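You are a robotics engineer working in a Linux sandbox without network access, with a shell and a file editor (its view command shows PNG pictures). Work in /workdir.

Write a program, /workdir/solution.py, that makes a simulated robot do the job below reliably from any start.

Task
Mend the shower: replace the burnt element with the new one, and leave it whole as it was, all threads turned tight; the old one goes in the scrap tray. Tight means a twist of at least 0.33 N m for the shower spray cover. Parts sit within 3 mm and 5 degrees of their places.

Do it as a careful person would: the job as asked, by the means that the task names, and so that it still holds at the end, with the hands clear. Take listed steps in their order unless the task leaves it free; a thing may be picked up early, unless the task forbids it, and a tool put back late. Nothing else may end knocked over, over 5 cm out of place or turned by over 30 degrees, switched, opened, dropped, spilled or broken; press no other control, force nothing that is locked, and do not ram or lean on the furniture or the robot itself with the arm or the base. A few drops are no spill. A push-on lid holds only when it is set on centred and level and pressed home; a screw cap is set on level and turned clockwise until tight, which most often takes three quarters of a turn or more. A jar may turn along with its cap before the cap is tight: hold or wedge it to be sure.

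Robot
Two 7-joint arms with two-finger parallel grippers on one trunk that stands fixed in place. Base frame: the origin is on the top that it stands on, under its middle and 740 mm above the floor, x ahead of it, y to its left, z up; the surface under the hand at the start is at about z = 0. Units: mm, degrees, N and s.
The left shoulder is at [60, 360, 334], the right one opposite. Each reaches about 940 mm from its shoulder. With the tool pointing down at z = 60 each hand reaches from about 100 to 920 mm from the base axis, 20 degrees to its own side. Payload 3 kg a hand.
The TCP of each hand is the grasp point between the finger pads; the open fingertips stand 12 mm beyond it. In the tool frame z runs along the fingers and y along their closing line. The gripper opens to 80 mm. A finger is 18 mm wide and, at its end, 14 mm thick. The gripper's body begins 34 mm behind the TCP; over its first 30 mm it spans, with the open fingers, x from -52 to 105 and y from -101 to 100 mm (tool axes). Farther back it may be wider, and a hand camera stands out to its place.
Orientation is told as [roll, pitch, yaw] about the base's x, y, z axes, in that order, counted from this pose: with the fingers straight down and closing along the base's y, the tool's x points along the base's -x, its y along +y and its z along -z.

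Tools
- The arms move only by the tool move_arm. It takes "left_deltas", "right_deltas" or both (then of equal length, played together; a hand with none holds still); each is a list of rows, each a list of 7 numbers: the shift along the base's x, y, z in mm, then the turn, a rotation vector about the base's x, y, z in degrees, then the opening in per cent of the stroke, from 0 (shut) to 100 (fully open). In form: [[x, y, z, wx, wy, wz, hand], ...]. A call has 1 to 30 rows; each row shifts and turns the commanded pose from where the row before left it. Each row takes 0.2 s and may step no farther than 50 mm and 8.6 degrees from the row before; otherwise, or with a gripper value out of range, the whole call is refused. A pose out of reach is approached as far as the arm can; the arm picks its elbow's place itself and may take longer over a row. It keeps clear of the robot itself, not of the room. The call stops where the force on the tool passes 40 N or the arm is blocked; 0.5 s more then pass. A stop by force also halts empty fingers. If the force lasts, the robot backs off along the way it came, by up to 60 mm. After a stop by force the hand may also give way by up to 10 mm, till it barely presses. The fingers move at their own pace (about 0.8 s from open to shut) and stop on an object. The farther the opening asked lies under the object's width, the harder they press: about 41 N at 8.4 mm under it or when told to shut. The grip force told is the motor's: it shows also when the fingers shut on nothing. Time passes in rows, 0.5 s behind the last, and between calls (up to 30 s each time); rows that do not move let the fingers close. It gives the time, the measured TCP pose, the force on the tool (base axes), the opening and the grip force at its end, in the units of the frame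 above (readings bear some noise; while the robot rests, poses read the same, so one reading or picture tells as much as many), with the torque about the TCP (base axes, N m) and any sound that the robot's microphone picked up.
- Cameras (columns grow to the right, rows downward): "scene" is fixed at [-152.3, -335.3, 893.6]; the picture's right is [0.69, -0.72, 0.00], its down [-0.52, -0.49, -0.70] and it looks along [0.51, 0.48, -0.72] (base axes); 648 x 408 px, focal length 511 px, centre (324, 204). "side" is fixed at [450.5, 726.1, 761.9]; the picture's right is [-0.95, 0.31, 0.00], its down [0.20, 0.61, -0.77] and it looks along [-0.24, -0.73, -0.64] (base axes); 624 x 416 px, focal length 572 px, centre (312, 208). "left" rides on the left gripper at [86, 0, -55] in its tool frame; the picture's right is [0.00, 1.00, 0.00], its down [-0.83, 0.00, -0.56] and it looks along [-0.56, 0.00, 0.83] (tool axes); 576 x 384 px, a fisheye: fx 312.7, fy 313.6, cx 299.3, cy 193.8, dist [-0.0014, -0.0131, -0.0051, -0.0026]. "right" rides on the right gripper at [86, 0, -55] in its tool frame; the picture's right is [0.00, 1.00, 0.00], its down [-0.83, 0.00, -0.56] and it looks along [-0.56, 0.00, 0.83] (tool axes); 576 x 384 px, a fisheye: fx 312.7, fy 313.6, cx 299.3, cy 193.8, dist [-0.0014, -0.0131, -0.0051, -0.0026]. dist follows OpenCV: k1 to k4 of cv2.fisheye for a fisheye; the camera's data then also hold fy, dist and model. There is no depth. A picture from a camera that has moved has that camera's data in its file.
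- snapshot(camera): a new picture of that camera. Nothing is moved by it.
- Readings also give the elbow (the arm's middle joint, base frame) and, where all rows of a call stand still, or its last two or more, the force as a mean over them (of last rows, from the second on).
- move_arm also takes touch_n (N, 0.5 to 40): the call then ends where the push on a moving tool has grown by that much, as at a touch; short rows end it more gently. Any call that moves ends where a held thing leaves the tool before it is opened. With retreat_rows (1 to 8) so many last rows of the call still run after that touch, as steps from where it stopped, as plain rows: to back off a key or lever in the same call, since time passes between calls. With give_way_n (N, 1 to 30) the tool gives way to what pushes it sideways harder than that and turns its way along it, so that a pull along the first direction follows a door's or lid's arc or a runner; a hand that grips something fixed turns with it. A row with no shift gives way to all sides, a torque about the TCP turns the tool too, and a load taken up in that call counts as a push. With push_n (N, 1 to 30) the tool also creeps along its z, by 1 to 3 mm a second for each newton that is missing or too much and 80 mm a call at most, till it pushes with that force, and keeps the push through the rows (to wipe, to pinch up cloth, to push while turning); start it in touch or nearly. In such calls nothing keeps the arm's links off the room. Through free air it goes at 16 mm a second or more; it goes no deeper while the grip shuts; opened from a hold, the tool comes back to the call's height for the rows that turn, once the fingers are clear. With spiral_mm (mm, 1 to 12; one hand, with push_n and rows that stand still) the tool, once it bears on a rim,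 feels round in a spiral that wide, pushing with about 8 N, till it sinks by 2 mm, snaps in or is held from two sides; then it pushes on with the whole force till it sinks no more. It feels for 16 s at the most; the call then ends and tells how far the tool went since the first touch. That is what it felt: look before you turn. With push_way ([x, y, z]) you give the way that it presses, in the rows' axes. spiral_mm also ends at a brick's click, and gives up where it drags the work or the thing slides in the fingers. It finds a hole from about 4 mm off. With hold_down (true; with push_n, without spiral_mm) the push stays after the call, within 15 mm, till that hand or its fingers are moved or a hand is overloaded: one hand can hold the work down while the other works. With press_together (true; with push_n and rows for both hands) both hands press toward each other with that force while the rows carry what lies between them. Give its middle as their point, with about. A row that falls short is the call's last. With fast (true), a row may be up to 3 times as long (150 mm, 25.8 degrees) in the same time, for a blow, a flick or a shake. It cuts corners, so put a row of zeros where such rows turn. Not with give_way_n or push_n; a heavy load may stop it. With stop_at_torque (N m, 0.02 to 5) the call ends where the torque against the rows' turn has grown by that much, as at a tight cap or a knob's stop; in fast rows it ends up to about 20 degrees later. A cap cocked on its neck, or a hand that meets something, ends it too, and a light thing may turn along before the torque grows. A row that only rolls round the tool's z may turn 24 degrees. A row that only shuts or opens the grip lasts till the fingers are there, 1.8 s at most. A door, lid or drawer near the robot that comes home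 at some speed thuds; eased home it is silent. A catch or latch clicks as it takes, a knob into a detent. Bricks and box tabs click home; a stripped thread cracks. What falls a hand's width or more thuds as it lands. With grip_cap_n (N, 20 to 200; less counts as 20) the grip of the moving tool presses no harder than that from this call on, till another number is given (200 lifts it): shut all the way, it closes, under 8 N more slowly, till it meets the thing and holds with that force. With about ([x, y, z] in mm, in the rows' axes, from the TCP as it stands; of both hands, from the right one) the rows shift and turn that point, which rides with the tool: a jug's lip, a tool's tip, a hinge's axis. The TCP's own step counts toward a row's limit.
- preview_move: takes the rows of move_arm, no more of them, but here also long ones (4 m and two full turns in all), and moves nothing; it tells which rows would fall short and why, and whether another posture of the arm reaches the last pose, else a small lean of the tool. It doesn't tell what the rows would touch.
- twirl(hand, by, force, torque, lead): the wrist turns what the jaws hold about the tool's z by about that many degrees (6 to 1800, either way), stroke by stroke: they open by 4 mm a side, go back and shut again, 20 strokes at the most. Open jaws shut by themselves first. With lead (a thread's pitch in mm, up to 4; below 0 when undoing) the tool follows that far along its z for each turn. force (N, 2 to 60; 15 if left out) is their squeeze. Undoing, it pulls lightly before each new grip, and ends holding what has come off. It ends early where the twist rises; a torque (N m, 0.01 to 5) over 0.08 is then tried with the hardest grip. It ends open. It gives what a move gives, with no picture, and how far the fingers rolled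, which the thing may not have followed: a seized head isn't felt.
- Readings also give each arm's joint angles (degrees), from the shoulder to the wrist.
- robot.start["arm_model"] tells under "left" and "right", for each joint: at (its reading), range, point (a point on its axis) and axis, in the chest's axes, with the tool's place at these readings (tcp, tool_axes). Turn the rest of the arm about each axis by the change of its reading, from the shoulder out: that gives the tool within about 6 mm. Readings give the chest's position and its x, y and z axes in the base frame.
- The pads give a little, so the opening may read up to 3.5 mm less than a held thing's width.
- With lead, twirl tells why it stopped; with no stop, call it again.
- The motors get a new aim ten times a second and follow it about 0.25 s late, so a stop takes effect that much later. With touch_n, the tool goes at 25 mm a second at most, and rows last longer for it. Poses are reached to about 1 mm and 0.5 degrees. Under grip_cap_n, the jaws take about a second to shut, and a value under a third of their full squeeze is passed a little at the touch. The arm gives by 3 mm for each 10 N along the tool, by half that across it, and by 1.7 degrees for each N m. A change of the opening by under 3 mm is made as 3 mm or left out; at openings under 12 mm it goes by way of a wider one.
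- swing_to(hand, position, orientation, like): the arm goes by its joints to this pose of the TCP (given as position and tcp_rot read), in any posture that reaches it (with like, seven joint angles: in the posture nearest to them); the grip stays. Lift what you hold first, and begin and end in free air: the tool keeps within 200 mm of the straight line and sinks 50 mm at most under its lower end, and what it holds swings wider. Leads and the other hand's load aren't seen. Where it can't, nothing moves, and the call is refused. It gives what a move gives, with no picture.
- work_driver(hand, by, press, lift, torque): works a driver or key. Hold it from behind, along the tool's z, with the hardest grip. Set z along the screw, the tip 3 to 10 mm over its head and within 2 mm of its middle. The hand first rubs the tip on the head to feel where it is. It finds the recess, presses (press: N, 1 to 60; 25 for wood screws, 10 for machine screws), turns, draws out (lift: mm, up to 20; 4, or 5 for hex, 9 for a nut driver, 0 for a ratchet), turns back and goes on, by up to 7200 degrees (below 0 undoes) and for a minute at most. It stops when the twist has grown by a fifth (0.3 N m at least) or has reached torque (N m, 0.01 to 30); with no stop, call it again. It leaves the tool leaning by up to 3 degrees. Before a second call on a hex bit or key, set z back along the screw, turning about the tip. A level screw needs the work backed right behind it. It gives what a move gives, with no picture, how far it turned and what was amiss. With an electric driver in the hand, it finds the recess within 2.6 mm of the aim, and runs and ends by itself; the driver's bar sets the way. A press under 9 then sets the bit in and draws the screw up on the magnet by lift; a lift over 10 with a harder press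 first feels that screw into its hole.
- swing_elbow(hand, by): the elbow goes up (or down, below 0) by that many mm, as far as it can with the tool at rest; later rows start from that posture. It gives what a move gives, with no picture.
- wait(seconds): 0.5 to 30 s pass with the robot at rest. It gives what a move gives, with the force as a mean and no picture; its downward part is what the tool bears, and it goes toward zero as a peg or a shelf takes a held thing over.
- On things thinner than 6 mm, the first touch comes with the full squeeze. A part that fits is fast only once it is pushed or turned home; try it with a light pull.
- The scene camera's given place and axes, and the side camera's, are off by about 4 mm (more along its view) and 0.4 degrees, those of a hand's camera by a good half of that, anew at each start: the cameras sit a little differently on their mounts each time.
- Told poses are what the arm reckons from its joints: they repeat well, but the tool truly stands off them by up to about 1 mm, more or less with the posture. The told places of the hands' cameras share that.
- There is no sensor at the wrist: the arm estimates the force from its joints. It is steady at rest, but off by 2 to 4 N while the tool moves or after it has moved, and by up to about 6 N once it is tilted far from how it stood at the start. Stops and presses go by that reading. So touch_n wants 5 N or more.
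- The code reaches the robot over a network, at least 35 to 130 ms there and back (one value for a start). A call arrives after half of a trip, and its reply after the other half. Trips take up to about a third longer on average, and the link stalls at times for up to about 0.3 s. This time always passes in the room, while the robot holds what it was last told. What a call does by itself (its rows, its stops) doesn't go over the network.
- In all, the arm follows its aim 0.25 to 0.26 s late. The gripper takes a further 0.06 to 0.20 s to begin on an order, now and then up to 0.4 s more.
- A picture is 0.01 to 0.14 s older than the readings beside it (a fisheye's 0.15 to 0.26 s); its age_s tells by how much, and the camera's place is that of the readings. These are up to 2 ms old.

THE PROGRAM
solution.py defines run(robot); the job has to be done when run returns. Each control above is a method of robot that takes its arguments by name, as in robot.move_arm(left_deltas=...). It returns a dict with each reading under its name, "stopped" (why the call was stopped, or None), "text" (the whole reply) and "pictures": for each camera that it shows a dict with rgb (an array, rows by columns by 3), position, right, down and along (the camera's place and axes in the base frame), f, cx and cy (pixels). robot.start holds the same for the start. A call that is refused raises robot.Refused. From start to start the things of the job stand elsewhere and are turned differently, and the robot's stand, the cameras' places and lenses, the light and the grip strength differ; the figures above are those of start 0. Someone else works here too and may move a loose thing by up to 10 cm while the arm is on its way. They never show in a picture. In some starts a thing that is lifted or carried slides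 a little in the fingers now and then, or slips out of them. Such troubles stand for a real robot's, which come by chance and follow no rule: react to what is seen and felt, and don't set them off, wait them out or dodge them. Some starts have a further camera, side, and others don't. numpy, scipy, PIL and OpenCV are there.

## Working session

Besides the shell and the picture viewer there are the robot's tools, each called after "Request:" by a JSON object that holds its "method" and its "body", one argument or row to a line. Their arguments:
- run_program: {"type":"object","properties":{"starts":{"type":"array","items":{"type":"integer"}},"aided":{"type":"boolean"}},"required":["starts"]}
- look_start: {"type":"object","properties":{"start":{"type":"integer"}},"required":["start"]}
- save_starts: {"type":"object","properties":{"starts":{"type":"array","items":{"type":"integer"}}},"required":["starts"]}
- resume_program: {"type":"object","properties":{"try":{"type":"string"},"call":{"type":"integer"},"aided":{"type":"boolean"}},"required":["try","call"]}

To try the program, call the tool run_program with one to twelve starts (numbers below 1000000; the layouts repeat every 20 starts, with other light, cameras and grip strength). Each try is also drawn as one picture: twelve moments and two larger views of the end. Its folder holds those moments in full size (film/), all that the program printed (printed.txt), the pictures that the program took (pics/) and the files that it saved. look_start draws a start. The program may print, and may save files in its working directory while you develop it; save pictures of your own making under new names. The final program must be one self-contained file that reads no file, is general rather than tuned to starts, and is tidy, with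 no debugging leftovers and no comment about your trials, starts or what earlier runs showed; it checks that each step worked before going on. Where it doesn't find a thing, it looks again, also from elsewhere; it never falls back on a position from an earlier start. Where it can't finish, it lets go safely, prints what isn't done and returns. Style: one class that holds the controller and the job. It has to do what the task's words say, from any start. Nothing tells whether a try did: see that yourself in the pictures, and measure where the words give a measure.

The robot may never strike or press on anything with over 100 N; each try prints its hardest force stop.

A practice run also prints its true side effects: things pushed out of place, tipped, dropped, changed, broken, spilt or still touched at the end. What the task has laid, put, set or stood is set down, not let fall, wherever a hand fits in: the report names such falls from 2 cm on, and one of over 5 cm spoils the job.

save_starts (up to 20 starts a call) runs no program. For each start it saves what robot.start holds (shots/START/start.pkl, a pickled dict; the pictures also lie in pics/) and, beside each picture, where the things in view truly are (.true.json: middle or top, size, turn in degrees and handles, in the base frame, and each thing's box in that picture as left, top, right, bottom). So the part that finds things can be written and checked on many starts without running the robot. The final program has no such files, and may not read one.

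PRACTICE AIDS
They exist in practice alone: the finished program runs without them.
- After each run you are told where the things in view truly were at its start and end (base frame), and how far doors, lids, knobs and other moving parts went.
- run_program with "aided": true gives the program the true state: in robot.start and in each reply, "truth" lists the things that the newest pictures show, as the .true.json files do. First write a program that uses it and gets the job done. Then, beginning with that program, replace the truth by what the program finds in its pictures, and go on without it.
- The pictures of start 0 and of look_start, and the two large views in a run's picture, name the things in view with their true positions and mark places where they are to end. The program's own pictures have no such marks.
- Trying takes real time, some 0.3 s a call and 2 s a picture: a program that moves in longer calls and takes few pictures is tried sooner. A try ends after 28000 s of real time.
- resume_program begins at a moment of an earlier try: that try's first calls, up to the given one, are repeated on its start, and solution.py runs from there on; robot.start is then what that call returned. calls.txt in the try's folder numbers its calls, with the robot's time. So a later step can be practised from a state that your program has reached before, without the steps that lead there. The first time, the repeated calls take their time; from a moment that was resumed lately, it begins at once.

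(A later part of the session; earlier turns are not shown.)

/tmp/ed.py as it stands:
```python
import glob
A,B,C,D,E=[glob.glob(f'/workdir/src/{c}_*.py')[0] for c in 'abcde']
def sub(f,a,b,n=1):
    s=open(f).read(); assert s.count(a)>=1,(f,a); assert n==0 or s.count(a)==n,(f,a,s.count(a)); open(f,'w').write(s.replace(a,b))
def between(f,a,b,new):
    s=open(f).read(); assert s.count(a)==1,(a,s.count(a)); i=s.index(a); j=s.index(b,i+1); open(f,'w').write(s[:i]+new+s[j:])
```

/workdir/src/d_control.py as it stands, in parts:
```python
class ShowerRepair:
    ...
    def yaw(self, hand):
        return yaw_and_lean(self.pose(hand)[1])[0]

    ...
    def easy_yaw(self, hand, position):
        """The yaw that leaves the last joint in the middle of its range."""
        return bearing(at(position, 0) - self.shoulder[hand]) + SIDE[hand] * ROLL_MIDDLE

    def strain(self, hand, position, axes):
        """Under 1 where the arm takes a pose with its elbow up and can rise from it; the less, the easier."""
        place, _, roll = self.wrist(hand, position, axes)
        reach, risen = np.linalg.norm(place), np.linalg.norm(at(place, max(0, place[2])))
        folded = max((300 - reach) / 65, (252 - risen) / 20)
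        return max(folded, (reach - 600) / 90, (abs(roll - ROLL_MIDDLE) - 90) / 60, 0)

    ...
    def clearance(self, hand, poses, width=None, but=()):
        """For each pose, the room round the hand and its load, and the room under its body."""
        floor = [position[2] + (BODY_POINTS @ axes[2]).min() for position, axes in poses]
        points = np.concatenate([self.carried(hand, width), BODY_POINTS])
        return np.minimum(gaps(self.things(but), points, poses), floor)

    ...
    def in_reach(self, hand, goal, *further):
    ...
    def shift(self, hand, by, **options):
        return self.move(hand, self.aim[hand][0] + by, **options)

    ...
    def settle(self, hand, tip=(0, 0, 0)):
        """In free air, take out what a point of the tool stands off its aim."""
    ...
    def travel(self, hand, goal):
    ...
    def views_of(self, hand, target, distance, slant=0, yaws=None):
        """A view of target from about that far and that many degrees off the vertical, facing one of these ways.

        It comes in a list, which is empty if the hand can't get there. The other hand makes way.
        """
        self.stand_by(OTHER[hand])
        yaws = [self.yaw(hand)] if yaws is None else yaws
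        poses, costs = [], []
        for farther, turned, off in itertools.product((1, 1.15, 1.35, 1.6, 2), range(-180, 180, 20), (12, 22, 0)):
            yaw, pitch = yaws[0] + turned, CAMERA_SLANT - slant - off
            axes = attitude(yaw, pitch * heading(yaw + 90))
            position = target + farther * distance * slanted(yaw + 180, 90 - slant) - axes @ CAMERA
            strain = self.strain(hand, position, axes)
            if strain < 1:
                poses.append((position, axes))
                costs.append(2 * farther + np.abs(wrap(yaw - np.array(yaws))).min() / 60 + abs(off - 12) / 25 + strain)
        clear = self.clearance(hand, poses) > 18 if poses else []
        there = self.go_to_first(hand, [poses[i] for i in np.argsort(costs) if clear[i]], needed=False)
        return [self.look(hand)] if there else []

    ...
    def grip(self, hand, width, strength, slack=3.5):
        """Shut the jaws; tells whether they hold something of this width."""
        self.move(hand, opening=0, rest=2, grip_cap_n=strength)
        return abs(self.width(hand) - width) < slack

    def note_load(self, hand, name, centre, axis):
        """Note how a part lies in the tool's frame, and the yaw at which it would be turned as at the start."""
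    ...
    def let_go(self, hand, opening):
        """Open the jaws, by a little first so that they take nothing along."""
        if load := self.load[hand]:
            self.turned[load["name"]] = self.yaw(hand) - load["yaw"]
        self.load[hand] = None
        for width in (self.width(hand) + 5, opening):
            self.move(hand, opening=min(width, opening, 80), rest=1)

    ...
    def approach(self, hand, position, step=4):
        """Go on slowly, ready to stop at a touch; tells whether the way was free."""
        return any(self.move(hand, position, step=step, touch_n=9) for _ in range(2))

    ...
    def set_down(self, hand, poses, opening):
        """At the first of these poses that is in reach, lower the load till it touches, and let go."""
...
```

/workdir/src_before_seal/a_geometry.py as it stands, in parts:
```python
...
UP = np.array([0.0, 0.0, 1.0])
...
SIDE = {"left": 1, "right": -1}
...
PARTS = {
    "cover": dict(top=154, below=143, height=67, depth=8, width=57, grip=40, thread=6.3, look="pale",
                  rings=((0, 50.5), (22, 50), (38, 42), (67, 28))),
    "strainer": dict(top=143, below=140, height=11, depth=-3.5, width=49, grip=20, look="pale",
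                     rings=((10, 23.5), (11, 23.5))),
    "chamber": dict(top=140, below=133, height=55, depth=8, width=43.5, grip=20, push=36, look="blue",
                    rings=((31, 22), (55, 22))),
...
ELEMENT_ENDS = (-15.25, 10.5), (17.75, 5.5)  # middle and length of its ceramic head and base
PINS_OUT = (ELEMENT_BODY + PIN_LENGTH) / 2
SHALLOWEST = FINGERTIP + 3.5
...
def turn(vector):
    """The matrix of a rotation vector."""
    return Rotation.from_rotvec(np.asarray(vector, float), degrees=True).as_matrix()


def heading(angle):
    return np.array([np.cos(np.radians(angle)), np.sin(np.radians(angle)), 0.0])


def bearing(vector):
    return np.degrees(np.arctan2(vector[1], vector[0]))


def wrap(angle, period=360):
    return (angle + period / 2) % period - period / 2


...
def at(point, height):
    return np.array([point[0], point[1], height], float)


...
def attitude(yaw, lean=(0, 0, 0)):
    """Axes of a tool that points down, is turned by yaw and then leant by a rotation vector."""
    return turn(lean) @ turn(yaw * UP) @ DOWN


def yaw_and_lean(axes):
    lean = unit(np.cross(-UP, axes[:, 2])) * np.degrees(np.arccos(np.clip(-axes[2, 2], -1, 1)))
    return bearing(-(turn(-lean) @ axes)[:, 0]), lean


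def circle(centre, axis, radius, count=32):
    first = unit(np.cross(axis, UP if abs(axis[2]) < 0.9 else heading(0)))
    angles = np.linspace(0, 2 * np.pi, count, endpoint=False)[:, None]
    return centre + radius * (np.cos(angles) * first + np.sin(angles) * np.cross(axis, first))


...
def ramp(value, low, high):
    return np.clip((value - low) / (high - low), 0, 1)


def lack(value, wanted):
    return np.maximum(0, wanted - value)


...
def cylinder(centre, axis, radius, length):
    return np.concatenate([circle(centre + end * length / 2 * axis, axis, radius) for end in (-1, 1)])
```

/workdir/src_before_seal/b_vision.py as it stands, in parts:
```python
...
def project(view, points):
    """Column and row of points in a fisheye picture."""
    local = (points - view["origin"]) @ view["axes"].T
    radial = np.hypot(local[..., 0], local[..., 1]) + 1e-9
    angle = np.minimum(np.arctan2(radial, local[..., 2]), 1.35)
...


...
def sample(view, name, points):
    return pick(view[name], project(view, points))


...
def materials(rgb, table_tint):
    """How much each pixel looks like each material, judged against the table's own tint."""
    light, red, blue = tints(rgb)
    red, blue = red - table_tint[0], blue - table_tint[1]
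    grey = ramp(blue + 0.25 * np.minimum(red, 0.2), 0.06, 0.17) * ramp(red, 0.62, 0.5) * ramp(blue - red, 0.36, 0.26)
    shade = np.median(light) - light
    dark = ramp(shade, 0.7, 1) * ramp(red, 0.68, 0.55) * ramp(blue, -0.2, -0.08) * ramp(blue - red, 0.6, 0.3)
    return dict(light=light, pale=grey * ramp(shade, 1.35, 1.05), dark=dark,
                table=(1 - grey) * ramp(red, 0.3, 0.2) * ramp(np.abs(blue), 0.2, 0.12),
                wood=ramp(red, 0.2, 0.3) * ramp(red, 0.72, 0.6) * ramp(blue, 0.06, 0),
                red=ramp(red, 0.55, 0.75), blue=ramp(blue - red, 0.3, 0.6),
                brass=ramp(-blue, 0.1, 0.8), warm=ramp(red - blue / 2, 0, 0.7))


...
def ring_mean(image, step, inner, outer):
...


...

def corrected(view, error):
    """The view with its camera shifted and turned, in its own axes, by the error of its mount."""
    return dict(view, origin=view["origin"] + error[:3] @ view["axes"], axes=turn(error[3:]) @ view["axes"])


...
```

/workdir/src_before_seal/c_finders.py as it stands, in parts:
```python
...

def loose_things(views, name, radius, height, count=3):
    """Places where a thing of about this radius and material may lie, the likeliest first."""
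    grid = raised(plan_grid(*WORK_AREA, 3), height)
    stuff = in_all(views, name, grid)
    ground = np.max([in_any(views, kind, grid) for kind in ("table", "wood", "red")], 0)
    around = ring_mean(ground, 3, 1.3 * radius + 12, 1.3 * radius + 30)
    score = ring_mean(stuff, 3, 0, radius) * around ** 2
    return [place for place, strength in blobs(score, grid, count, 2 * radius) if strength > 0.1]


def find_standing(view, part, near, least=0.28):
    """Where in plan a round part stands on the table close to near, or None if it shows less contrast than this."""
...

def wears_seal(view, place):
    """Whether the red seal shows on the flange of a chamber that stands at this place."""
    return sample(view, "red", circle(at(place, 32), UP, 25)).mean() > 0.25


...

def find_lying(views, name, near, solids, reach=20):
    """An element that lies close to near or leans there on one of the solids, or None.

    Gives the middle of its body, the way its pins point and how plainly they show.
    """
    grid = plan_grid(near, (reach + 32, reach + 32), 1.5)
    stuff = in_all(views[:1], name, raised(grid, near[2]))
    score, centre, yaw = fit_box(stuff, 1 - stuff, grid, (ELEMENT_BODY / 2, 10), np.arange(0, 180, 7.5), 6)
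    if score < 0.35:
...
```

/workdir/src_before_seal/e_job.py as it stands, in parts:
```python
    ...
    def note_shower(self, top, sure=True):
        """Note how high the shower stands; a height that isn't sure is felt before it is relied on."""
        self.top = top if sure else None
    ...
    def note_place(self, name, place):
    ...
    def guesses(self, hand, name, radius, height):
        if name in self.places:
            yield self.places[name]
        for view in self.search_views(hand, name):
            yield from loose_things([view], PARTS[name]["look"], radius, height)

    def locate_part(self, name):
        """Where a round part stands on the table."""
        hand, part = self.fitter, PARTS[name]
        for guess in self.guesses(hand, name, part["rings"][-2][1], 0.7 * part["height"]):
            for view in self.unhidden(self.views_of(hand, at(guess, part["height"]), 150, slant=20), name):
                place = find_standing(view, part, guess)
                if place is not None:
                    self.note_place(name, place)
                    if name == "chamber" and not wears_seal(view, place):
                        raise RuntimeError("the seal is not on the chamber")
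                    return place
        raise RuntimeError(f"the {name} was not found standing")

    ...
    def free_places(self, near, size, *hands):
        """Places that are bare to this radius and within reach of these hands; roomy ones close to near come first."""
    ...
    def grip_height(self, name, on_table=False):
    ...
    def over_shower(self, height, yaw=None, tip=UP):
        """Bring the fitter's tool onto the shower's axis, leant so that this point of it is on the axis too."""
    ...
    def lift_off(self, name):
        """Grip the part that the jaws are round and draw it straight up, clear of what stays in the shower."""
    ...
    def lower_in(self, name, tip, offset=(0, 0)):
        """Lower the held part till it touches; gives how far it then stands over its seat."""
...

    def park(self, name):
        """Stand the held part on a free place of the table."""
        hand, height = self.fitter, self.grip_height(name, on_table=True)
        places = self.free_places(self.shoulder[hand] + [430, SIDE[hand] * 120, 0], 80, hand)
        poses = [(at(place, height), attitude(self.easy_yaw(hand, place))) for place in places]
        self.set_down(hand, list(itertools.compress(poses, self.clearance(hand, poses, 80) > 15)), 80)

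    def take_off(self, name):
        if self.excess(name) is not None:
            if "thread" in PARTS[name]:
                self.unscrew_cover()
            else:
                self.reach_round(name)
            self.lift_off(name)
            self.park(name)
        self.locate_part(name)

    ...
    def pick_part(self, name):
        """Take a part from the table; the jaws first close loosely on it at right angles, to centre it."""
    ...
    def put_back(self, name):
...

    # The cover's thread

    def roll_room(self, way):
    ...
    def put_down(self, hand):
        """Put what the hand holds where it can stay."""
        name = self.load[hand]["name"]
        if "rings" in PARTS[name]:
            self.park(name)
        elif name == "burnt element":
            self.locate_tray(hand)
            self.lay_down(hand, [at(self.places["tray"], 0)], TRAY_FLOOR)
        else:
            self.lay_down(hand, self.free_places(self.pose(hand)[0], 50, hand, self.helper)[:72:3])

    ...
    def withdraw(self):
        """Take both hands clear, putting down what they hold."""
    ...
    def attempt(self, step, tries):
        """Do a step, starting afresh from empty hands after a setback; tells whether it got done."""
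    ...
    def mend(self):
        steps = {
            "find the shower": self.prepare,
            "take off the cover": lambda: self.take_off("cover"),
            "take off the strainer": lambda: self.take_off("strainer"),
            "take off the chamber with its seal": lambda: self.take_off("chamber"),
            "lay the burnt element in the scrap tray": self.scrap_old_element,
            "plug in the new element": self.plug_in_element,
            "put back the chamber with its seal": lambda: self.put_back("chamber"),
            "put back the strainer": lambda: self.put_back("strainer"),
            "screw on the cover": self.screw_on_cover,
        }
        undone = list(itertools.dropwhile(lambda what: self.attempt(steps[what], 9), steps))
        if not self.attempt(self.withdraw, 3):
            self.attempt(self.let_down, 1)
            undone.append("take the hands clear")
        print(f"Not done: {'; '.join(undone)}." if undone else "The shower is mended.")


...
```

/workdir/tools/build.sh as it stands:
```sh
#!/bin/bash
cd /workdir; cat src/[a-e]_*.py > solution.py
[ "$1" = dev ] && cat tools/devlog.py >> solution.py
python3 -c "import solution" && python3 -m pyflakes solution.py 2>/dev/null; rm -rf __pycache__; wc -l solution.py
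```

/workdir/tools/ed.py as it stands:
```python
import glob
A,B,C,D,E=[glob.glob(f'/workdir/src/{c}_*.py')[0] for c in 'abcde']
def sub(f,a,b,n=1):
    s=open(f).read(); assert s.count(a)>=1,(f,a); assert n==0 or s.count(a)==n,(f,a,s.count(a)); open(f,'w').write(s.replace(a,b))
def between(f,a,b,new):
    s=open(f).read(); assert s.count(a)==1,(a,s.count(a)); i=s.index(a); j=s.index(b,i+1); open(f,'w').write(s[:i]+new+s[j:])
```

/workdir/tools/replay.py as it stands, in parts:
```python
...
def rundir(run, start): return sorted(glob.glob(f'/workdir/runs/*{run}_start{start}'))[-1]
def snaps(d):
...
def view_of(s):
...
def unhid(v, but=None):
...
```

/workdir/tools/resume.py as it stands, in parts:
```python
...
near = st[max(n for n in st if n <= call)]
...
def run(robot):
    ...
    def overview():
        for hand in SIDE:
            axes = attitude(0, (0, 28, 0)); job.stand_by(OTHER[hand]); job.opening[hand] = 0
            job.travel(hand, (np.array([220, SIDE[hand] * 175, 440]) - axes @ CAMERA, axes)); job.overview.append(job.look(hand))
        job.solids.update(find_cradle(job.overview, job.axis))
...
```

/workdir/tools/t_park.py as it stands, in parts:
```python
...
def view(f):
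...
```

```bash
cd /workdir; cat tools/replay.py; cat tools/devlog.py | cut -c1-200 | head -60; ls exp; cat exp/drop*.py | head -40
```

```text
"""exec this: load the program's own views of a dev run."""
import pickle, glob, os, json
exec(open('/workdir/tools/offline.py').read())
from mont import montage
def rundir(run, start): return sorted(glob.glob(f'/workdir/runs/*{run}_start{start}'))[-1]
def snaps(d):
    st = pickle.load(open(d + '/states.pkl', 'rb'))
    fs = [f for f in sorted(glob.glob(d + '/pics/*.png'), key=lambda f: int(os.path.basename(f).split('_')[0])) if not os.path.basename(f).startswith('000_')]
    assert len(fs) == len(st), (len(fs), len(st))
    for (n, s), f in zip(sorted(st.items()), fs): s['file'] = f; s['n'] = n
    return st
def view_of(s):
    v = mkview(s['file'], s['tint'] or None, s['width'])
    tool = v['tool']; v = corrected(v, np.array(s['mount'])); v['seen'] = past_the_hand(v, *tool, s['width'])
    v['solids'] = {a: {b: np.array(c) if isinstance(c, list) else c for b, c in x.items()} for a, x in s['solids'].items()}
    v['truth'] = {t['name']: t for t in s['truth'] or []}; v['state'] = s
    return v
def unhid(v, but=None):
    return without(v, [s for n, s in v['solids'].items() if n not in (but, 'plate', 'rest', 'studs', 'tray', 'element', *ELEMENTS)])
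def bgr(v): return np.ascontiguousarray(v['rgb'][..., ::-1]).astype(np.uint8)


# ---- development logging (never in the final file) ----
import inspect as _inspect, traceback as _tb, time as _time
_LOG = []
def _fmt(x, d=0):
    if isinstance(x, dict): return '<view>' if 'light' in x else '{' + ','.join(f'{k}:{_fmt(v)}' for k, v in x.items()) + '}'
    if isinstance(x, np.ndarray):
        if x.shape == (3, 3):
            y, l = yaw_and_lean(x); return f'R({y:.0f};{l[0]:.0f},{l[1]:.0f})'
        return '[' + ' '.join(f'{v:.1f}' if abs(v) > 2 else f'{v:.2f}' for v in x.ravel()) + ']' if x.size <= 8 else f'<{x.shape}>'
    if isinstance(x, (list, tuple)): return '(' + ', '.join(_fmt(v) for v in x) + ')' if len(x) <= 5 else f'<{len(x)}>'
    if isinstance(x, (float, np.floating)): return f'{x:.2f}'
    return str(x)
_depth = [0]
def _log(s): _LOG.append('  ' * _depth[0] + s)
def _wrap(name, f):
    def g(*a, **k):
        _log(f'{name}({", ".join([_fmt(v) for v in a if not isinstance(v, ShowerRepair)] + [n + "=" + _fmt(v) for n, v in k.items()])})')
        _depth[0] += 1; n = len(_LOG)
        try: r = f(*a, **k)
        except Exception as e:
            _log(f'!! {type(e).__name__}: {e}'); raise
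        finally: _depth[0] -= 1
        if r is not None:
            if len(_LOG) == n: _LOG[-1] += ' -> ' + _fmt(r)
            else: _log(f'{name} -> ' + _fmt(r))
        return r
    return g
_QUIET = set('pose yaw force width last_joint unhidden wrist easy_yaw strain things things_round carried clearance waypoints rows route in_reach play move shift back_off look check_loads grip_height n
for _n, _f in list(vars(ShowerRepair).items()):
    if _inspect.isfunction(_f) and not _n.startswith('_') and _n not in _QUIET and not _inspect.isgeneratorfunction(_f): setattr(ShowerRepair, _n, _wrap(_n, _f))
for _n in [n for n in globals() if n.startswith('find_')] + ['spray_holes', 'fit_mount', 'loose_things']:
    globals()[_n] = _wrap(_n, globals()[_n])
_fo = fit_outline
def fit_outline(*a, **k):
    r = _fo(*a, **k); _log('outline ' + _fmt(r)); return r
_eg = ShowerRepair.element_grips
def _eg2(self, *a):
    r = _eg(self, *a); _log('element_grips ' + _fmt(a) + f' n{len(r)} ' + (_fmt(r[0]) if r else '')); return r
ShowerRepair.element_grips = _eg2
class _Proxy:
    def __init__(s, robot): s.r = robot; s.start = robot.start; s.Refused = robot.Refused; s.n = 0; s.job = None; s.states = {}
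    def __getattr__(s, name):
        def call(**k):
            s.n += 1
            r = getattr(s.r, name)(**k)
            h = k.get('hand') or k.get('camera') or ('left' if 'left_deltas' in k else 'right')
            if name == 'preview_move':
                if 'every row' not in r['text']: _log(f'#{s.n} preview {r["text"][:200]!r}')
                return r
            rows = k.get(h + '_deltas', [])
            o = ' '.join(f'{a}={v}' for a, v in k.items() if not a.endswith('deltas') and a not in ('hand', 'camera'))
            ex = {a: v for a, v in r.items() if not a.startswith(('left_', 'right_', 'chest')) and 'joints allow' not in a and a not in ('t', 'text', 'pictures', 'truth', 'stops so far') and v}
            if name == 'snapshot':
                r0, r = r, dict(s.job.reading, pictures=r['pictures'], truth=r.get('truth')); _log(f'#{s.n} snap {h}')
            elif h in SIDE:
                _log(f'#{s.n} {name[:5]} {h[0]} n{len(rows)} {o} t{r["t"]:.0f} {r[h + "_position"]} {r[h + "_tcp_rot"]} F{r.get(h + "_mean force", r[h + "_wrist_force"])} w{r[h + "_gripper_width"]} g{
                for t in (r.get('truth') or []):
                    if s.job.load[h] and s.job.load[h]['name'].split()[-1] in t['name'] and 'centre' in t: _log(f'   held {t["name"]} {t["centre"]} t{t["tilt"]}')
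cling.py
cling2.py
drop.py
drop2.py
e1.py
e10.py
e11.py
e12.py
e13.py
e14.py
e15.py
e16.py
e17.py
e18.py
e2.py
e3.py
e4.py
e5.py
e6.py
e7.py
e8.py
e9.py
elbow.py
redo.py
stuck.py
unwind.py
unwind2.py
def truth(job):
    out = {}
    for cam in ('scene', 'right'):
        for t in job.robot.r.snapshot(camera=cam).get('truth') or []:
            if 'centre' in t: out[t['name']] = t
    return out
def body(job):
    h = job.fitter
    job.take_overview(); job.note_shower(133)
    full = dict(chamber='blue heating chamber', strainer='shower strainer', cover='shower spray cover')
    for name, ks in (('strainer', (1, 3, 6, 2)), ('chamber', (1, 3, 5, 2)), ('cover', (1, 3, 2, 5))):
        for k in ks:
            try:
                job.pick_part(name)
            except RuntimeError as e:
                print('no pick', name, e); job.withdraw(); break
            length = job.grip_height(name, on_table=True)
            goal = at(job.axis, PARTS[name]['below'] + length + 10), job.pose(h)[1]
            start, across = job.pose(h), job.route(h, goal)
            if k == 1:
                poses = job.waypoints(h, start, across[0]); cut = len(poses) - 2
                poses += [poses[-1]] * 2
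            else:
                job.play(h, job.waypoints(h, start, across[0])); poses = across[:k + 3]; cut = k - 1
            rows = job.rows(h, poses)
            for r in rows[cut:]: r[6] = 100.
            job.load[h] = None; job.opening[h] = 80
            job.reading = job.robot.move_arm(**{h + '_deltas': rows}); job.aim[h] = job.pose(h)
            job.reading = job.robot.wait(seconds=2)
            job.places[name] = job.pose(h)[0][:2]
            job.withdraw()
            t = truth(job)
            print(name, k, 'from', poses[cut][0].round(), '->', [(n, v['centre'], v['tilt']) for n, v in t.items() if n == full[name] or name == 'chamber' and 'seal' in n])
            if full[name] in t:
                job.note_place(name, np.array(t[full[name]]['centre']))
                if t[full[name]]['tilt'] > 10: break
def truth(job):
    out = {}
    for cam in ('scene', 'right'):
        for t in job.robot.r.snapshot(camera=cam).get('truth') or []:
```

```bash
cd /workdir; python3 - <<'EOF'
exec(open('/workdir/tools/ed.py').read())
sub(A, '''    "chamber": dict(top=140,''', '''    "seal": dict(top=117, height=8, depth=-5.5, width=55, grip=20, look="rubber", rings=((3, 27.5), (5, 27.5))),
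    "chamber": dict(top=140,''')
sub(A, "PINS_OUT = ", "CHAMBER_PIECES = (-12, 22, 31), (5, 27, 3), (17, 22, 21)  # middle, radius and length of neck, flange and skirt\nPINS_OUT = ")
sub(B, '''    return dict(light=light, pale=''', '''    thin_red = cv2.morphologyEx(ramp(red, 0.55, 0.75), cv2.MORPH_TOPHAT, np.ones((41, 41), np.uint8))
    return dict(light=light, rubber=thin_red, pale=''')
between(C, 'def wears_seal(view, place):', 'def find_lying(', '''def wears_seal(view, base):
    """Whether the red seal shows on the flange of a chamber that stands on this point."""
    return sample(view, "red", circle(base + 32 * UP, UP, 25)).mean() > 0.25


def slanted(yaw, slant):
    return heading(yaw) * np.cos(np.radians(slant)) + UP * np.sin(np.radians(slant))


def find_toppled(views, near):
    """The middle of a chamber that stands or lies anyhow close to near and the way its open end points, or None."""
    def pieces(fit):
        axis = slanted(*fit[3:])
        return [cylinder(fit[:3] + out * axis, axis, radius, length) for out, radius, length in CHAMBER_PIECES]

    def hovering(fit):
        return 0.004 * abs(np.concatenate(pieces(fit))[:, 2].min())

    ways = [(0, 90), (0, -90), *((yaw, 0) for yaw in range(0, 360, 45))]
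    fits = [fit_outline(views, "blue", pieces, [*near[:2], 27, *way], (5, 5, 2, 12, 8), hovering, (6, 3, 1.5))
            for way in ways]
    fit, contrast = max(fits, key=lambda found: found[1])
    return (fit[:3], slanted(*fit[3:])) if contrast > 0.3 else None


''')
sub(E, "not wears_seal(view, place)", "not wears_seal(view, at(place, 0))")
EOF
tools/build.sh; cat tools/offline.py | head -30; ls runs/040_start106/pics 2>/dev/null | grep png | tr '\n' ' '; cat runs/040_start106/printed.txt | cut -c1-250; cat > tools/t_top.py <<'EOF'
exec(open('/workdir/tools/replay.py').read())
import time
st = snaps(rundir(sys.argv[1], sys.argv[2])); near = np.array(eval(sys.argv[3]), float)
_fo = fit_outline
def fit_outline(*a, **k):
    r = _fo(*a, **k); print('   ', r[0].round(1), round(r[1], 3)); return r
vs = [unhid(view_of(st[int(n)]), 'chamber') for n in sys.argv[4:]]
t = time.time(); print(find_toppled(vs, near), time.time() - t)
print('seal guesses', [loose_things([v], 'rubber', 27.5, 5.6) for v in vs])
EOF
grep -n "snap left" runs/044_start154/log.txt | awk '{print $2}' | tr '\n' ' '
```

```text
1618 solution.py
import sys; sys.path.insert(0,'/workdir/tools')
from data import *
import data
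exec(open('/workdir/src/a_geometry.py').read()); exec(open('/workdir/src/b_vision.py').read())
np.set_printoptions(precision=2,suppress=True,linewidth=200)
MOUNT=np.array([[0,1,0],[-0.8284,0,-0.5602],[-0.5602,0,0.8284]])
def mkview(f,tint=None,width=0):
    c=load(f)
    if tint is None:
        _,r,b=tints(c['rgb']); tint=(np.median(r[60:300,40:540]),np.median(b[60:300,40:540]))
    v=dict(origin=np.array(c['position']),axes=np.array([c['right'],c['down'],c['along']]),focal=np.array([c['f'],c['fy']]),centre=np.array([c['cx'],c['cy']])-0.5,dist=c['dist'],rgb=c['rgb'],tint=tint,**materials(c['rgb'],tint))
    ax=v['axes'].T@MOUNT; v['tool']=(v['origin']-ax@CAMERA,ax)
    v['seen']=past_the_hand(v,*v['tool'],width); v['hand']=f.split('_')[-1][:-4]
    return v
def classes(v):
    im=(v['table'][...,None]*[0,140,0]+v['pale'][...,None]*[255,255,255]+v['wood'][...,None]*[40,110,170]+v['red'][...,None]*[0,0,255]+v['blue'][...,None]*[255,0,0]+v['brass'][...,None]*[0,255,255]+v['dark'][...,None]*[255,0,255])
    return (im.clip(0,255)*(0.4+0.6*v['seen'][...,None])).astype(np.uint8)
exec(open('/workdir/src/c_finders.py').read())
ROBOT=[column((0,0),48,900),column((45,360),105,600),column((45,-360),105,600)]
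328_right.png 334_right.png 343_right.png 354_right.png 362_right.png 363_scene.png 364_right.png 368_right.png 375_right.png 386_right.png 395_right.png 396_scene.png 397_right.png 401_right.png 410_right.png 421_right.png 431_right.png 432_scene.png 433_right.png 438_right.png 445_right.png 456_right.png 465_right.png 466_scene.png 467_right.png 471_right.png 479_right.png 489_right.png 499_right.png 500_scene.png 501_right.png 100 0 from [ 439. -160.  100.] -> [('red ', [424.0, -180.0, 28.0], 0), ('blue', [424.0, -179.0, 28.0], 0)]
140 2 from [ 450. -150.  140.] -> [('red ', [452.0, -146.0, 28.0], 0), ('blue', [452.0, -146.0, 28.0], 0)]
140 3 from [ 452. -243.  140.] -> [('red ', [446.0, -273.0, 28.0], 0), ('blue', [446.0, -273.0, 28.0], 0)]
170 2 from [ 453. -214.  170.] -> [('red ', [454.0, -188.0, 28.0], 0), ('blue', [454.0, -188.0, 28.0], 0)]
200 3 from [ 446. -277.  200.] -> [('red ', [396.0, -382.0, 4.0], 180), ('blue', [396.0, -381.0, 28.0], 180)]
t 578.7 calls 158
#4 #38 #43 #47 #114 #138 #161 #165 #169 #182 #195 #208 #222 #235 #248 #261 
```

```bash
cd /workdir; timeout 250 python3 tools/t_top.py 044 154 "[396,110]" 169; timeout 250 python3 tools/t_top.py 044 154 "[396,110]" 165 182 | tail -3
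```

```text
    [400.6 116.   32.2  29.6 104.4] 0.281
    [401.2 115.6  30.1 -81.8 -97.4] 0.254
    [399.4 109.8  36.4  60.5 -65.1] 0.295
    [399.9 110.3  33.9  58.4 -66.6] 0.302
    [401.7 109.   26.5  89.2  10.1] 0.351
    [398.8 104.5  37.5 114.6  65.1] 0.315
    [405.3 115.3  34.2 191.4  62.9] 0.26
    [401.2 104.9  27.9 264.   12.2] 0.361
    [401.7 106.4  26.5 265.8   5.7] 0.386
    [404.7 102.4  32.8 301.8 -31.6] 0.163
(array([401.69, 106.38,  26.49]), array([-0.07, -0.99,  0.1 ])) 7.382400989532471
seal guesses [[]]
    [399.7 102.4  34.  291.8 -67.6] 0.249
(array([402.09, 106.85,  25.28]), array([ 0.08,  0.99, -0.07])) 10.78222942352295
seal guesses [[], []]
```

```bash
cd /workdir; python3 tools/show.py 044 154 2 1 165 169 c
```

```text
(no output)
```

View /workdir/v/show.png

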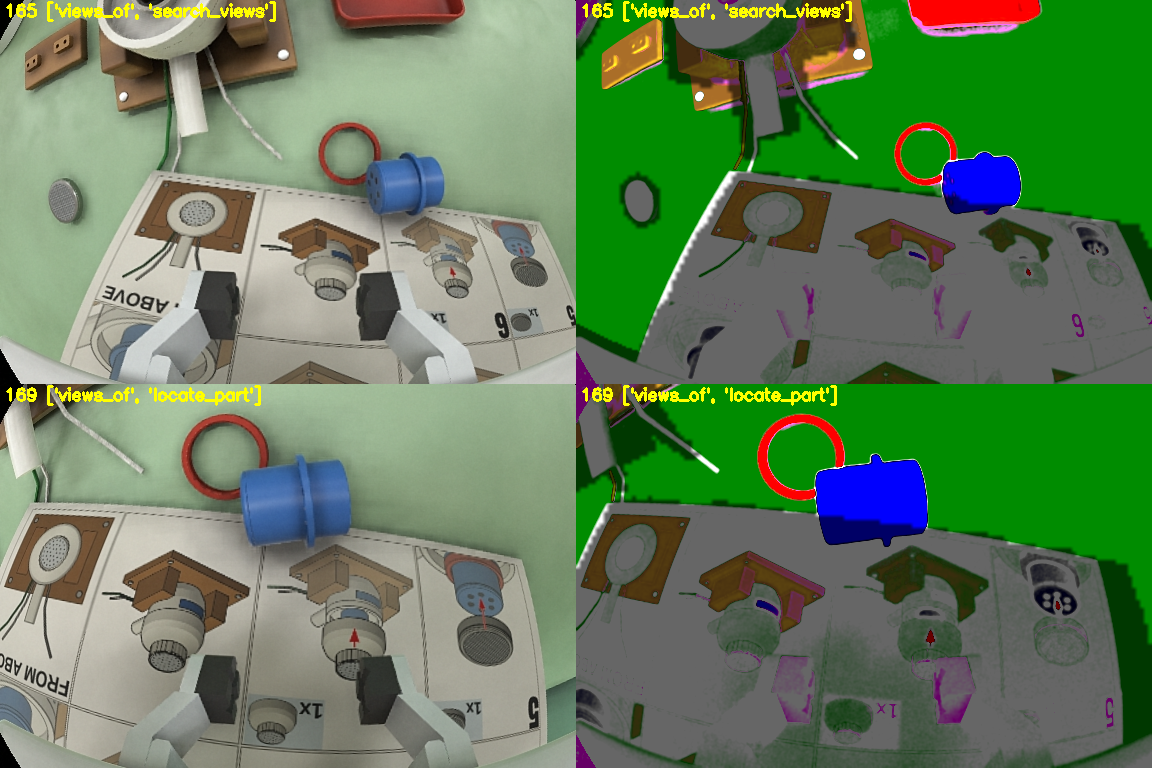

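```bash
cd /workdir; python3 - <<'EOF'
exec(open('/workdir/tools/ed.py').read())
sub(B, '''def corrected(view, error):''', '''def overlap(view, name, bodies):
    """How many more pixels of the convex bodies' silhouette show a material than don't."""
    mask = np.zeros(view[name].shape, np.uint8)
    for body in bodies:
        cv2.fillConvexPoly(mask, cv2.convexHull((16 * project(view, body)).astype(np.int32)), 255, cv2.LINE_AA, 4)
    return float(np.sum(mask * view["seen"] * (2 * view[name] - 1))) / 255


def corrected(view, error):''')
between(C, 'def find_toppled(views, near):', 'def find_lying(', '''def find_toppled(views, near):
    """The middle of a chamber that stands or lies anyhow close to near and the way its open end points, or None."""
    scales = [(np.linalg.norm(view["origin"] - at(near, 27)) / view["focal"][0]) ** 2 / len(views) for view in views]

    def cost(fit):
        """Less the area of the silhouette that is blue, in square mm, and the more the part would hover."""
        axis = slanted(*fit[3:])
        pieces = [cylinder(fit[:3] + out * axis, axis, radius, length) for out, radius, length in CHAMBER_PIECES]
        area = sum(scale * overlap(view, "blue", pieces) for scale, view in zip(scales, views))
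        return 15 * abs(np.concatenate(pieces)[:, 2].min()) - area

    ways = [(0, 90), (0, -90), *((yaw, 0) for yaw in range(0, 360, 45))]
    fits = [refine(cost, np.array([*near[:2], 27.0, *way]), (6, 6, 2, 12, 8)) for way in ways]
    fit = refine(cost, min(fits, key=cost), (2, 2, 1, 4, 4))
    return (fit[:3], slanted(*fit[3:])) if cost(fit) < -1400 else None


''')
sub(C, 'def loose_things(views, name, radius, height, count=3):', 'def loose_things(views, name, radius, height, count=3, hole=0):')
sub(C, 'score = ring_mean(stuff, 3, 0, radius) * around ** 2', 'score = ring_mean(stuff, 3, hole, radius) * around ** 2')
sub(A, '''    "seal": dict(top=117, height=8, depth=-5.5, width=55, grip=20, look="rubber", rings=((3, 27.5), (5, 27.5))),
''', '''    "seal": dict(top=117, height=8, depth=-5.5, width=55, grip=20, hole=22, look="rubber",
                 rings=((3, 27.5), (5, 27.5))),
''')
sub(E, 'yield from loose_things([view], PARTS[name]["look"], radius, height)', 'yield from loose_things([view], PARTS[name]["look"], radius, height, hole=PARTS[name].get("hole", 0))')
EOF
cat > tools/t_top.py <<'EOF'
exec(open('/workdir/tools/replay.py').read())
import time
d = rundir(sys.argv[1], sys.argv[2]); st = snaps(d); near = np.array(eval(sys.argv[3]), float)
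_r = refine
def refine(cost, *a, **k):
    r = _r(cost, *a, **k); print('   ', r.round(1), round(cost(r))); return r
vs = [view_of(st[int(n)]) for n in sys.argv[4:]]
t = time.time(); print(find_toppled(vs, near), time.time() - t)
for v in vs:
    v = unhid(v, 'chamber'); g = loose_things([v], 'rubber', 27.5, 5.6, hole=22)
    refine = _r; print('seal guesses', g, [find_standing(v, PARTS['seal'], p) for p in g])
EOF
timeout 250 python3 tools/t_top.py 044 154 "[396,110]" 169; timeout 250 python3 tools/t_top.py 044 154 "[396,110]" 165 182
```

```text
    [399.  106.9  32.4 -12.6 105.7] -1864
    [398.8 110.   33.8  36.  -67.2] -2050
    [402.  107.5  23.6  87.3  -1.4] -2379
    [402.  107.3  23.4  86.9  -1.8] -2379
    [401.6 108.8  25.   89.1   3.3] -2367
    [401.8 107.5  23.9  87.4  -1.2] -2379
    [401.2 109.4  26.3 269.5  -4.1] -2271
    [402.1 106.3  23.8 265.9   5.9] -2330
    [401.7 105.7  24.9 265.5   8. ] -2326
    [401.9 106.7  24.  266.3   4. ] -2330
    [402.  107.5  23.7  87.3  -1.4] -2380
(array([401.97, 107.46,  23.68]), array([ 0.05,  1.  , -0.02])) 2.4646823406219482
seal guesses [array([370.92,  67.66,   5.6 ])] [array([371.02,  67.21])]
    [400.7 105.1  32.3 -19.6 105.3] -2011
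    [399.6 105.   33.3 -50.4 -66.3] -2081
    [402.3 107.8  22.8  86.8   0.5] -2404
    [402.1 107.7  23.2  87.4   0.2] -2405
    [402.1 107.6  23.8  86.7  -0.2] -2404
    [402.1 107.8  23.4  87.2   0.1] -2405
    [402.3 107.6  23.  266.7   0.6] -2307
    [402.  107.6  23.7 267.    1.1] -2308
    [401.8 107.3  26.3 266.3   3.3] -2295
    [401.9 107.5  23.4 267.4   1.7] -2307
    [402.1 107.8  23.4  87.2   0. ] -2406
(array([402.13, 107.79,  23.36]), array([0.05, 1.  , 0.  ])) 3.598942995071411
seal guesses [array([370.9 ,  67.05,   5.6 ])] [array([371.47,  67.35])]
seal guesses [] []
```

```bash
cd /workdir; python3 - <<'EOF'
exec(open('/workdir/tools/ed.py').read())
sub(C, "return 15 * abs(np.concatenate(pieces)", "return 35 * abs(np.concatenate(pieces)")
sub(E, '''                place = find_standing(view, part, guess)
                if place is not None:
                    self.note_place(name, place)
                    if name == "chamber" and not wears_seal(view, at(place, 0)):
                        raise RuntimeError("the seal is not on the chamber")
                    return place
''', '''                place = find_standing(view, part, guess)
                if name == "chamber" and (place is None or not wears_seal(view, at(place, 0))):
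                    place = self.right_chamber(guess)
                if place is not None:
                    self.note_place(name, place)
                    return place
''')
between(E, '    def park(self, name):', '    def take_off(self', '''    def park(self):
        """Stand the held part on a free place of the table; one that is held askew rests as upright as it can."""
        hand, load, poses = self.fitter, self.load[self.fitter], []
        pitch = min(range(-30, 56), key=lambda tried: unrest(pitched(0, tried) @ load["axis"]) + abs(tried) / 10)
        axis = pitched(0, pitch) @ load["axis"]
        for place in self.free_places(self.shoulder[hand] + [430, SIDE[hand] * 120, 0], 80, hand):
            axes = pitched(self.easy_yaw(hand, place) - bearing(axis) * np.hypot(*axis[:2]) / 2, pitch)
            poses.append((at(place, -(load["points"] @ axes[2]).min()), axes))
        self.set_down(hand, list(itertools.compress(poses, self.clearance(hand, poses, 80) > 12)), 80)

''')
sub(E, "            self.lift_off(name)\n            self.park(name)", "            self.lift_off(name)\n            self.park()")
sub(E, '''        if "rings" in PARTS[name]:
            self.park(name)''', '''        if "rings" in PARTS[name]:
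            self.park()''')
sub(E, "    # The cover's thread\n", '''    # A chamber that has fallen, and its seal

    def right_chamber(self, near):
        """Where a chamber without its seal stands, or None if it isn't near. A toppled one is turned toward upright."""
        hand, views = self.fitter, []
        for turned in (-60, 60):
            views += self.views_of(hand, at(near, 27), 170, slant=30, yaws=[self.easy_yaw(hand, near) + turned])
        if not (found := views and find_toppled(views, near)):
            return None
        self.places.setdefault("seal", found[0][:2])
        if found[1][2] < -0.9:
            return found[0][:2]
        self.pick_toppled(*found)
        self.park()
        raise RuntimeError("the chamber had toppled")

    def pick_toppled(self, centre, axis):
        """Pick up the chamber; where there is room, with the tool so leant that it can give it a quarter turn."""
        hand, upturned, options = self.fitter, axis[2] > 0.7, []
        self.solids.pop("chamber", None)
        for turned, pitch in itertools.product(range(0, 360, 30 if upturned else 90), range(-38, 39, 19)):
            axes = pitched(bearing(axis) + turned, pitch)
            out, back = (24, 0) if upturned else (0, 18) if turned % 180 else (-14, 4)
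            poses = [(centre + out * axis - (back + more) * axes[:, 2], axes) for more in (45, 0)]
            room = self.clearance(hand, poses, 74).min()
            gain = 3 * (pitch == -38 and (upturned or turned == 0)) - abs(pitch) / 40
            if room > 2:
                options.append((2 * self.strain(hand, *poses[1]) ** 2 + lack(room, 10) - gain, poses))
        for _, (above, (position, axes)) in sorted(options, key=lambda option: option[0]):
            if self.in_reach(hand, above, (position, axes)):
                self.opening[hand] = 74
                self.travel(hand, above)
                self.settle(hand)
                if self.approach(hand, position) and self.grip(hand, 50, 25, slack=10):
                    self.note_load(hand, "chamber", axes.T @ (centre - position), axes.T @ axis)
                    self.shift(hand, 30 * UP, step=8)
                    return
                break
        raise RuntimeError("the toppled chamber could not be gripped")

    def seal_is_on(self):
        hand, top = self.fitter, at(self.axis, PARTS["chamber"]["top"])
        return any(wears_seal(view, top - PARTS["chamber"]["height"] * UP) for turned in (0, 90)
                   for view in self.views_of(hand, top, 150, slant=20, yaws=[self.yaw(hand) + turned]))

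    def fit_seal(self):
        """See that the seal lies round the chamber in the shower, and put it back if it has come off."""
        if self.seal_is_on():
            return
        hand, length = self.fitter, self.grip_height("seal", on_table=True)
        self.pick_part("seal")
        self.over_shower(PARTS["chamber"]["top"] + length + 6)
        self.settle(hand)
        if self.lower_in("seal", length * UP) < 8:
            self.let_go(hand, 80)
        if self.load[hand] or not self.seal_is_on():
            raise RuntimeError("the seal is not on the chamber")

    # The cover's thread
''')
sub(E, '''            "put back the chamber with its seal": lambda: self.put_back("chamber"),
''', '''            "put back the chamber": lambda: self.put_back("chamber"),
            "have the seal on the chamber": self.fit_seal,
''')
sub(A, '''def yaw_and_lean(axes):''', '''def pitched(yaw, pitch):
    """Axes of a tool that is leant about its closing line; a pitch over 0 lifts its camera."""
    return attitude(yaw, pitch * heading(yaw + 90))


def unrest(axis):
    """Least for a round part whose axis points down, more if it lies or is upturned, most if it would tip."""
    slant = np.degrees(np.arcsin(np.clip(axis[2], -1, 1)))
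    return slant + 4 * abs(wrap(slant, 90))


def yaw_and_lean(axes):''')
sub(D, "axes = attitude(yaw, pitch * heading(yaw + 90))", "axes = pitched(yaw, pitch)")
sub(E, "axes = attitude(yaw, pitch * heading(yaw + 90))", "axes = pitched(yaw, pitch)")
sub(E, "axes = attitude(0, (0, 28, 0))", "axes = pitched(0, 28)")
EOF
grep -n "_QUIET = " tools/devlog.py | cut -c200-600; grep -n " 21[0-9]\.[0-9] s" runs/044_start154/calls.txt | head; cat > exp/top.py <<'EOF'
def body(job):
    job.note_shower(133); job.places['chamber'] = np.array([337., 26.]); job.solids.pop('chamber', None)
    job.withdraw()
    job.take_overview()
    print(job.attempt(lambda: job.take_off('chamber'), 6))
    job.withdraw()
EOF
python3 tools/resume.py 044 154 149 exp/top.py
```

```text
ht note_shower note_place note_tray note_load free_places rate_grip element_grips relax let_go travel settle excess shower_top roll_room lying_at stand_by go_to_first raise_elbow'.split())
146:146 210.1 s move_arm
147:147 210.4 s preview_move
148:148 211.3 s move_arm
149:149 213.1 s move_arm
150:150 214.3 s move_arm
151:151 215.5 s move_arm
152:152 215.6 s preview_move
153:153 219.0 s move_arm
1779 solution.py
left 0.19999999999998863 ['left', 'right', 'trunk', 'body', 'stack', 'leaflet', 'plate', 'cheeks', 'pipe', 'wires', 'left wire', 'right wires', 'tray', 'rest', 'studs', 'new element', 'cover', 'strainer']
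```

Request:
{"method": "resume_program", "body": {
  "try": "044_start154",
  "call": 149
}}

```text
start 154: the program ran to its end; ended at 559 s after 282 calls; force stops 0; side effects: pe chamber is still touched; picture: runs/047_start154/film.png
truly, at the start (base frame, mm): new element middle [128.0, -46.0, 12.0], turned 136.0 degrees; shower spray cover middle [225.0, -50.0, 121.0], turned -90.0 degrees; scrap top [210.0, 135.0, 4.0], turned -90.0 degrees; electric shower leaflet middle [507.0, 57.0, 133.0], turned -108.0 degrees
truly, at the end (base frame, mm): red shower seal middle [370.0, 67.0, 4.0], turned -14.0 degrees; shower strainer middle [360.0, -240.0, 6.0], turned -85.0 degrees; new element middle [128.0, -46.0, 12.0], turned 136.0 degrees; blue heating chamber middle [428.0, 332.0, 111.0], turned 12.0 degrees; shower spray cover middle [501.0, 480.0, 34.0], turned -92.0 degrees; burnt element middle [225.0, -50.0, 110.0], turned -90.0 degrees; scrap top [210.0, 135.0, 4.0], turned -90.0 degrees; electric shower leaflet middle [507.0, 57.0, 133.0], turned -108.0 degrees; scrap tray middle [210.0, 135.0, 15.0], turned -90.0 degrees
Setback: the chamber had toppled
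Setback: the chamber had toppled
Setback: the chamber had toppled
Setback: the chamber had toppled
Setback: the left hand can't get where it is needed
Setback: the left hand can't get where it is needed
False
FAILED RuntimeError: the left hand can't get where it is needed call 282
t 549.8 calls 282
```

```bash
cd /workdir; grep -n "find_toppled ->\|find_toppled(\|pick_toppled(\|grip_cap\|touch_down ->\|!! \|park()" runs/047_start154/log.txt | sed 's/  */ /g' | cut -c1-200 | uniq | head -70
```

```text
62: find_toppled((<view>, <view>), [337.0 26.0])
99: find_toppled((<view>, <view>), [390.1 108.9 38.5]) -> ([400.8 106.6 27.7], [0.06 0.98 -0.16])
100: pick_toppled([400.8 106.6 27.7], [0.06 0.98 -0.16])
109: #63 move_ l n3 grip_cap_n=25 t302 [400.8,106.8,44.8] [-0.1,0.4,-3.6] F[-0.18,-0.11,0.5] w55.6 g23.0 J[25,18,9,150,-11,13,41] 
112: park()
139: touch_down -> 38.00
143: !! RuntimeError: the chamber had toppled
144: !! RuntimeError: the chamber had toppled
145: !! RuntimeError: the chamber had toppled
184: find_toppled((<view>, <view>), [400.7 394.9]) -> ([395.4 391.7 26.0], [0.99 0.03 0.16])
185: pick_toppled([395.4 391.7 26.0], [0.99 0.03 0.16])
193: #106 move_ l n3 grip_cap_n=25 t362 [383.2,392.5,28.2] [0.1,19.0,1.6] F[0.43,-0.76,1.21] w42.1 g23.4 J[-9,15,3,155,-5,29,0] 
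196: park()
221: touch_down -> 30.90
225: !! RuntimeError: the chamber had toppled
226: !! RuntimeError: the chamber had toppled
227: !! RuntimeError: the chamber had toppled
265: find_toppled((<view>, <view>), [428.5 330.6]) -> ([427.3 331.4 26.1], [0.61 -0.77 0.16])
266: pick_toppled([427.3 331.4 26.1], [0.61 -0.77 0.16])
277: #149 move_ l n3 grip_cap_n=25 t419 [418.2,342.1,27.1] [0.1,0.2,-51.8] F[0.96,-0.18,1.07] w42.1 g23.3 J[-5,17,3,160,-20,4,-34] 
280: park()
304: touch_down -> 30.10
308: !! RuntimeError: the chamber had toppled
309: !! RuntimeError: the chamber had toppled
310: !! RuntimeError: the chamber had toppled
349: find_toppled((<view>, <view>), [449.6 330.7]) -> ([445.5 334.1 26.1], [0.65 -0.74 0.16])
350: pick_toppled([445.5 334.1 26.1], [0.65 -0.74 0.16])
361: #191 move_ l n3 grip_cap_n=25 t475 [437.0,343.5,27.6] [-0.1,18.9,-48.5] F[-1.82,1.63,0.72] w42.4 g23.9 J[-16,20,18,147,-38,33,-11] 
364: park()
387: touch_down -> 30.30
391: !! RuntimeError: the chamber had toppled
392: !! RuntimeError: the chamber had toppled
393: !! RuntimeError: the chamber had toppled
431: find_toppled((<view>, <view>), [427.8 330.9]) -> ([425.3 333.4 26.0], [0.64 -0.75 0.16])
432: pick_toppled([425.3 333.4 26.0], [0.64 -0.75 0.16])
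441: #230 move_ l n3 grip_cap_n=25 t525 [425.2,333.0,43.2] [-0.1,0.0,40.6] F[-0.76,1.28,1.07] w53.2 g21.1 J[-21,15,18,159,-32,8,68] 
444: park()
525: !! RuntimeError: the left hand can't get where it is needed
526: !! RuntimeError: the left hand can't get where it is needed
527: !! RuntimeError: the left hand can't get where it is needed
528: !! RuntimeError: the left hand can't get where it is needed
529: !! RuntimeError: the left hand can't get where it is needed
535: park()
616: !! RuntimeError: the left hand can't get where it is needed
617: !! RuntimeError: the left hand can't get where it is needed
618: !! RuntimeError: the left hand can't get where it is needed
619: !! RuntimeError: the left hand can't get where it is needed
626: park()
707: !! RuntimeError: the left hand can't get where it is needed
708: !! RuntimeError: the left hand can't get where it is needed
709: !! RuntimeError: the left hand can't get where it is needed
710: !! RuntimeError: the left hand can't get where it is needed
728: self.park()
```

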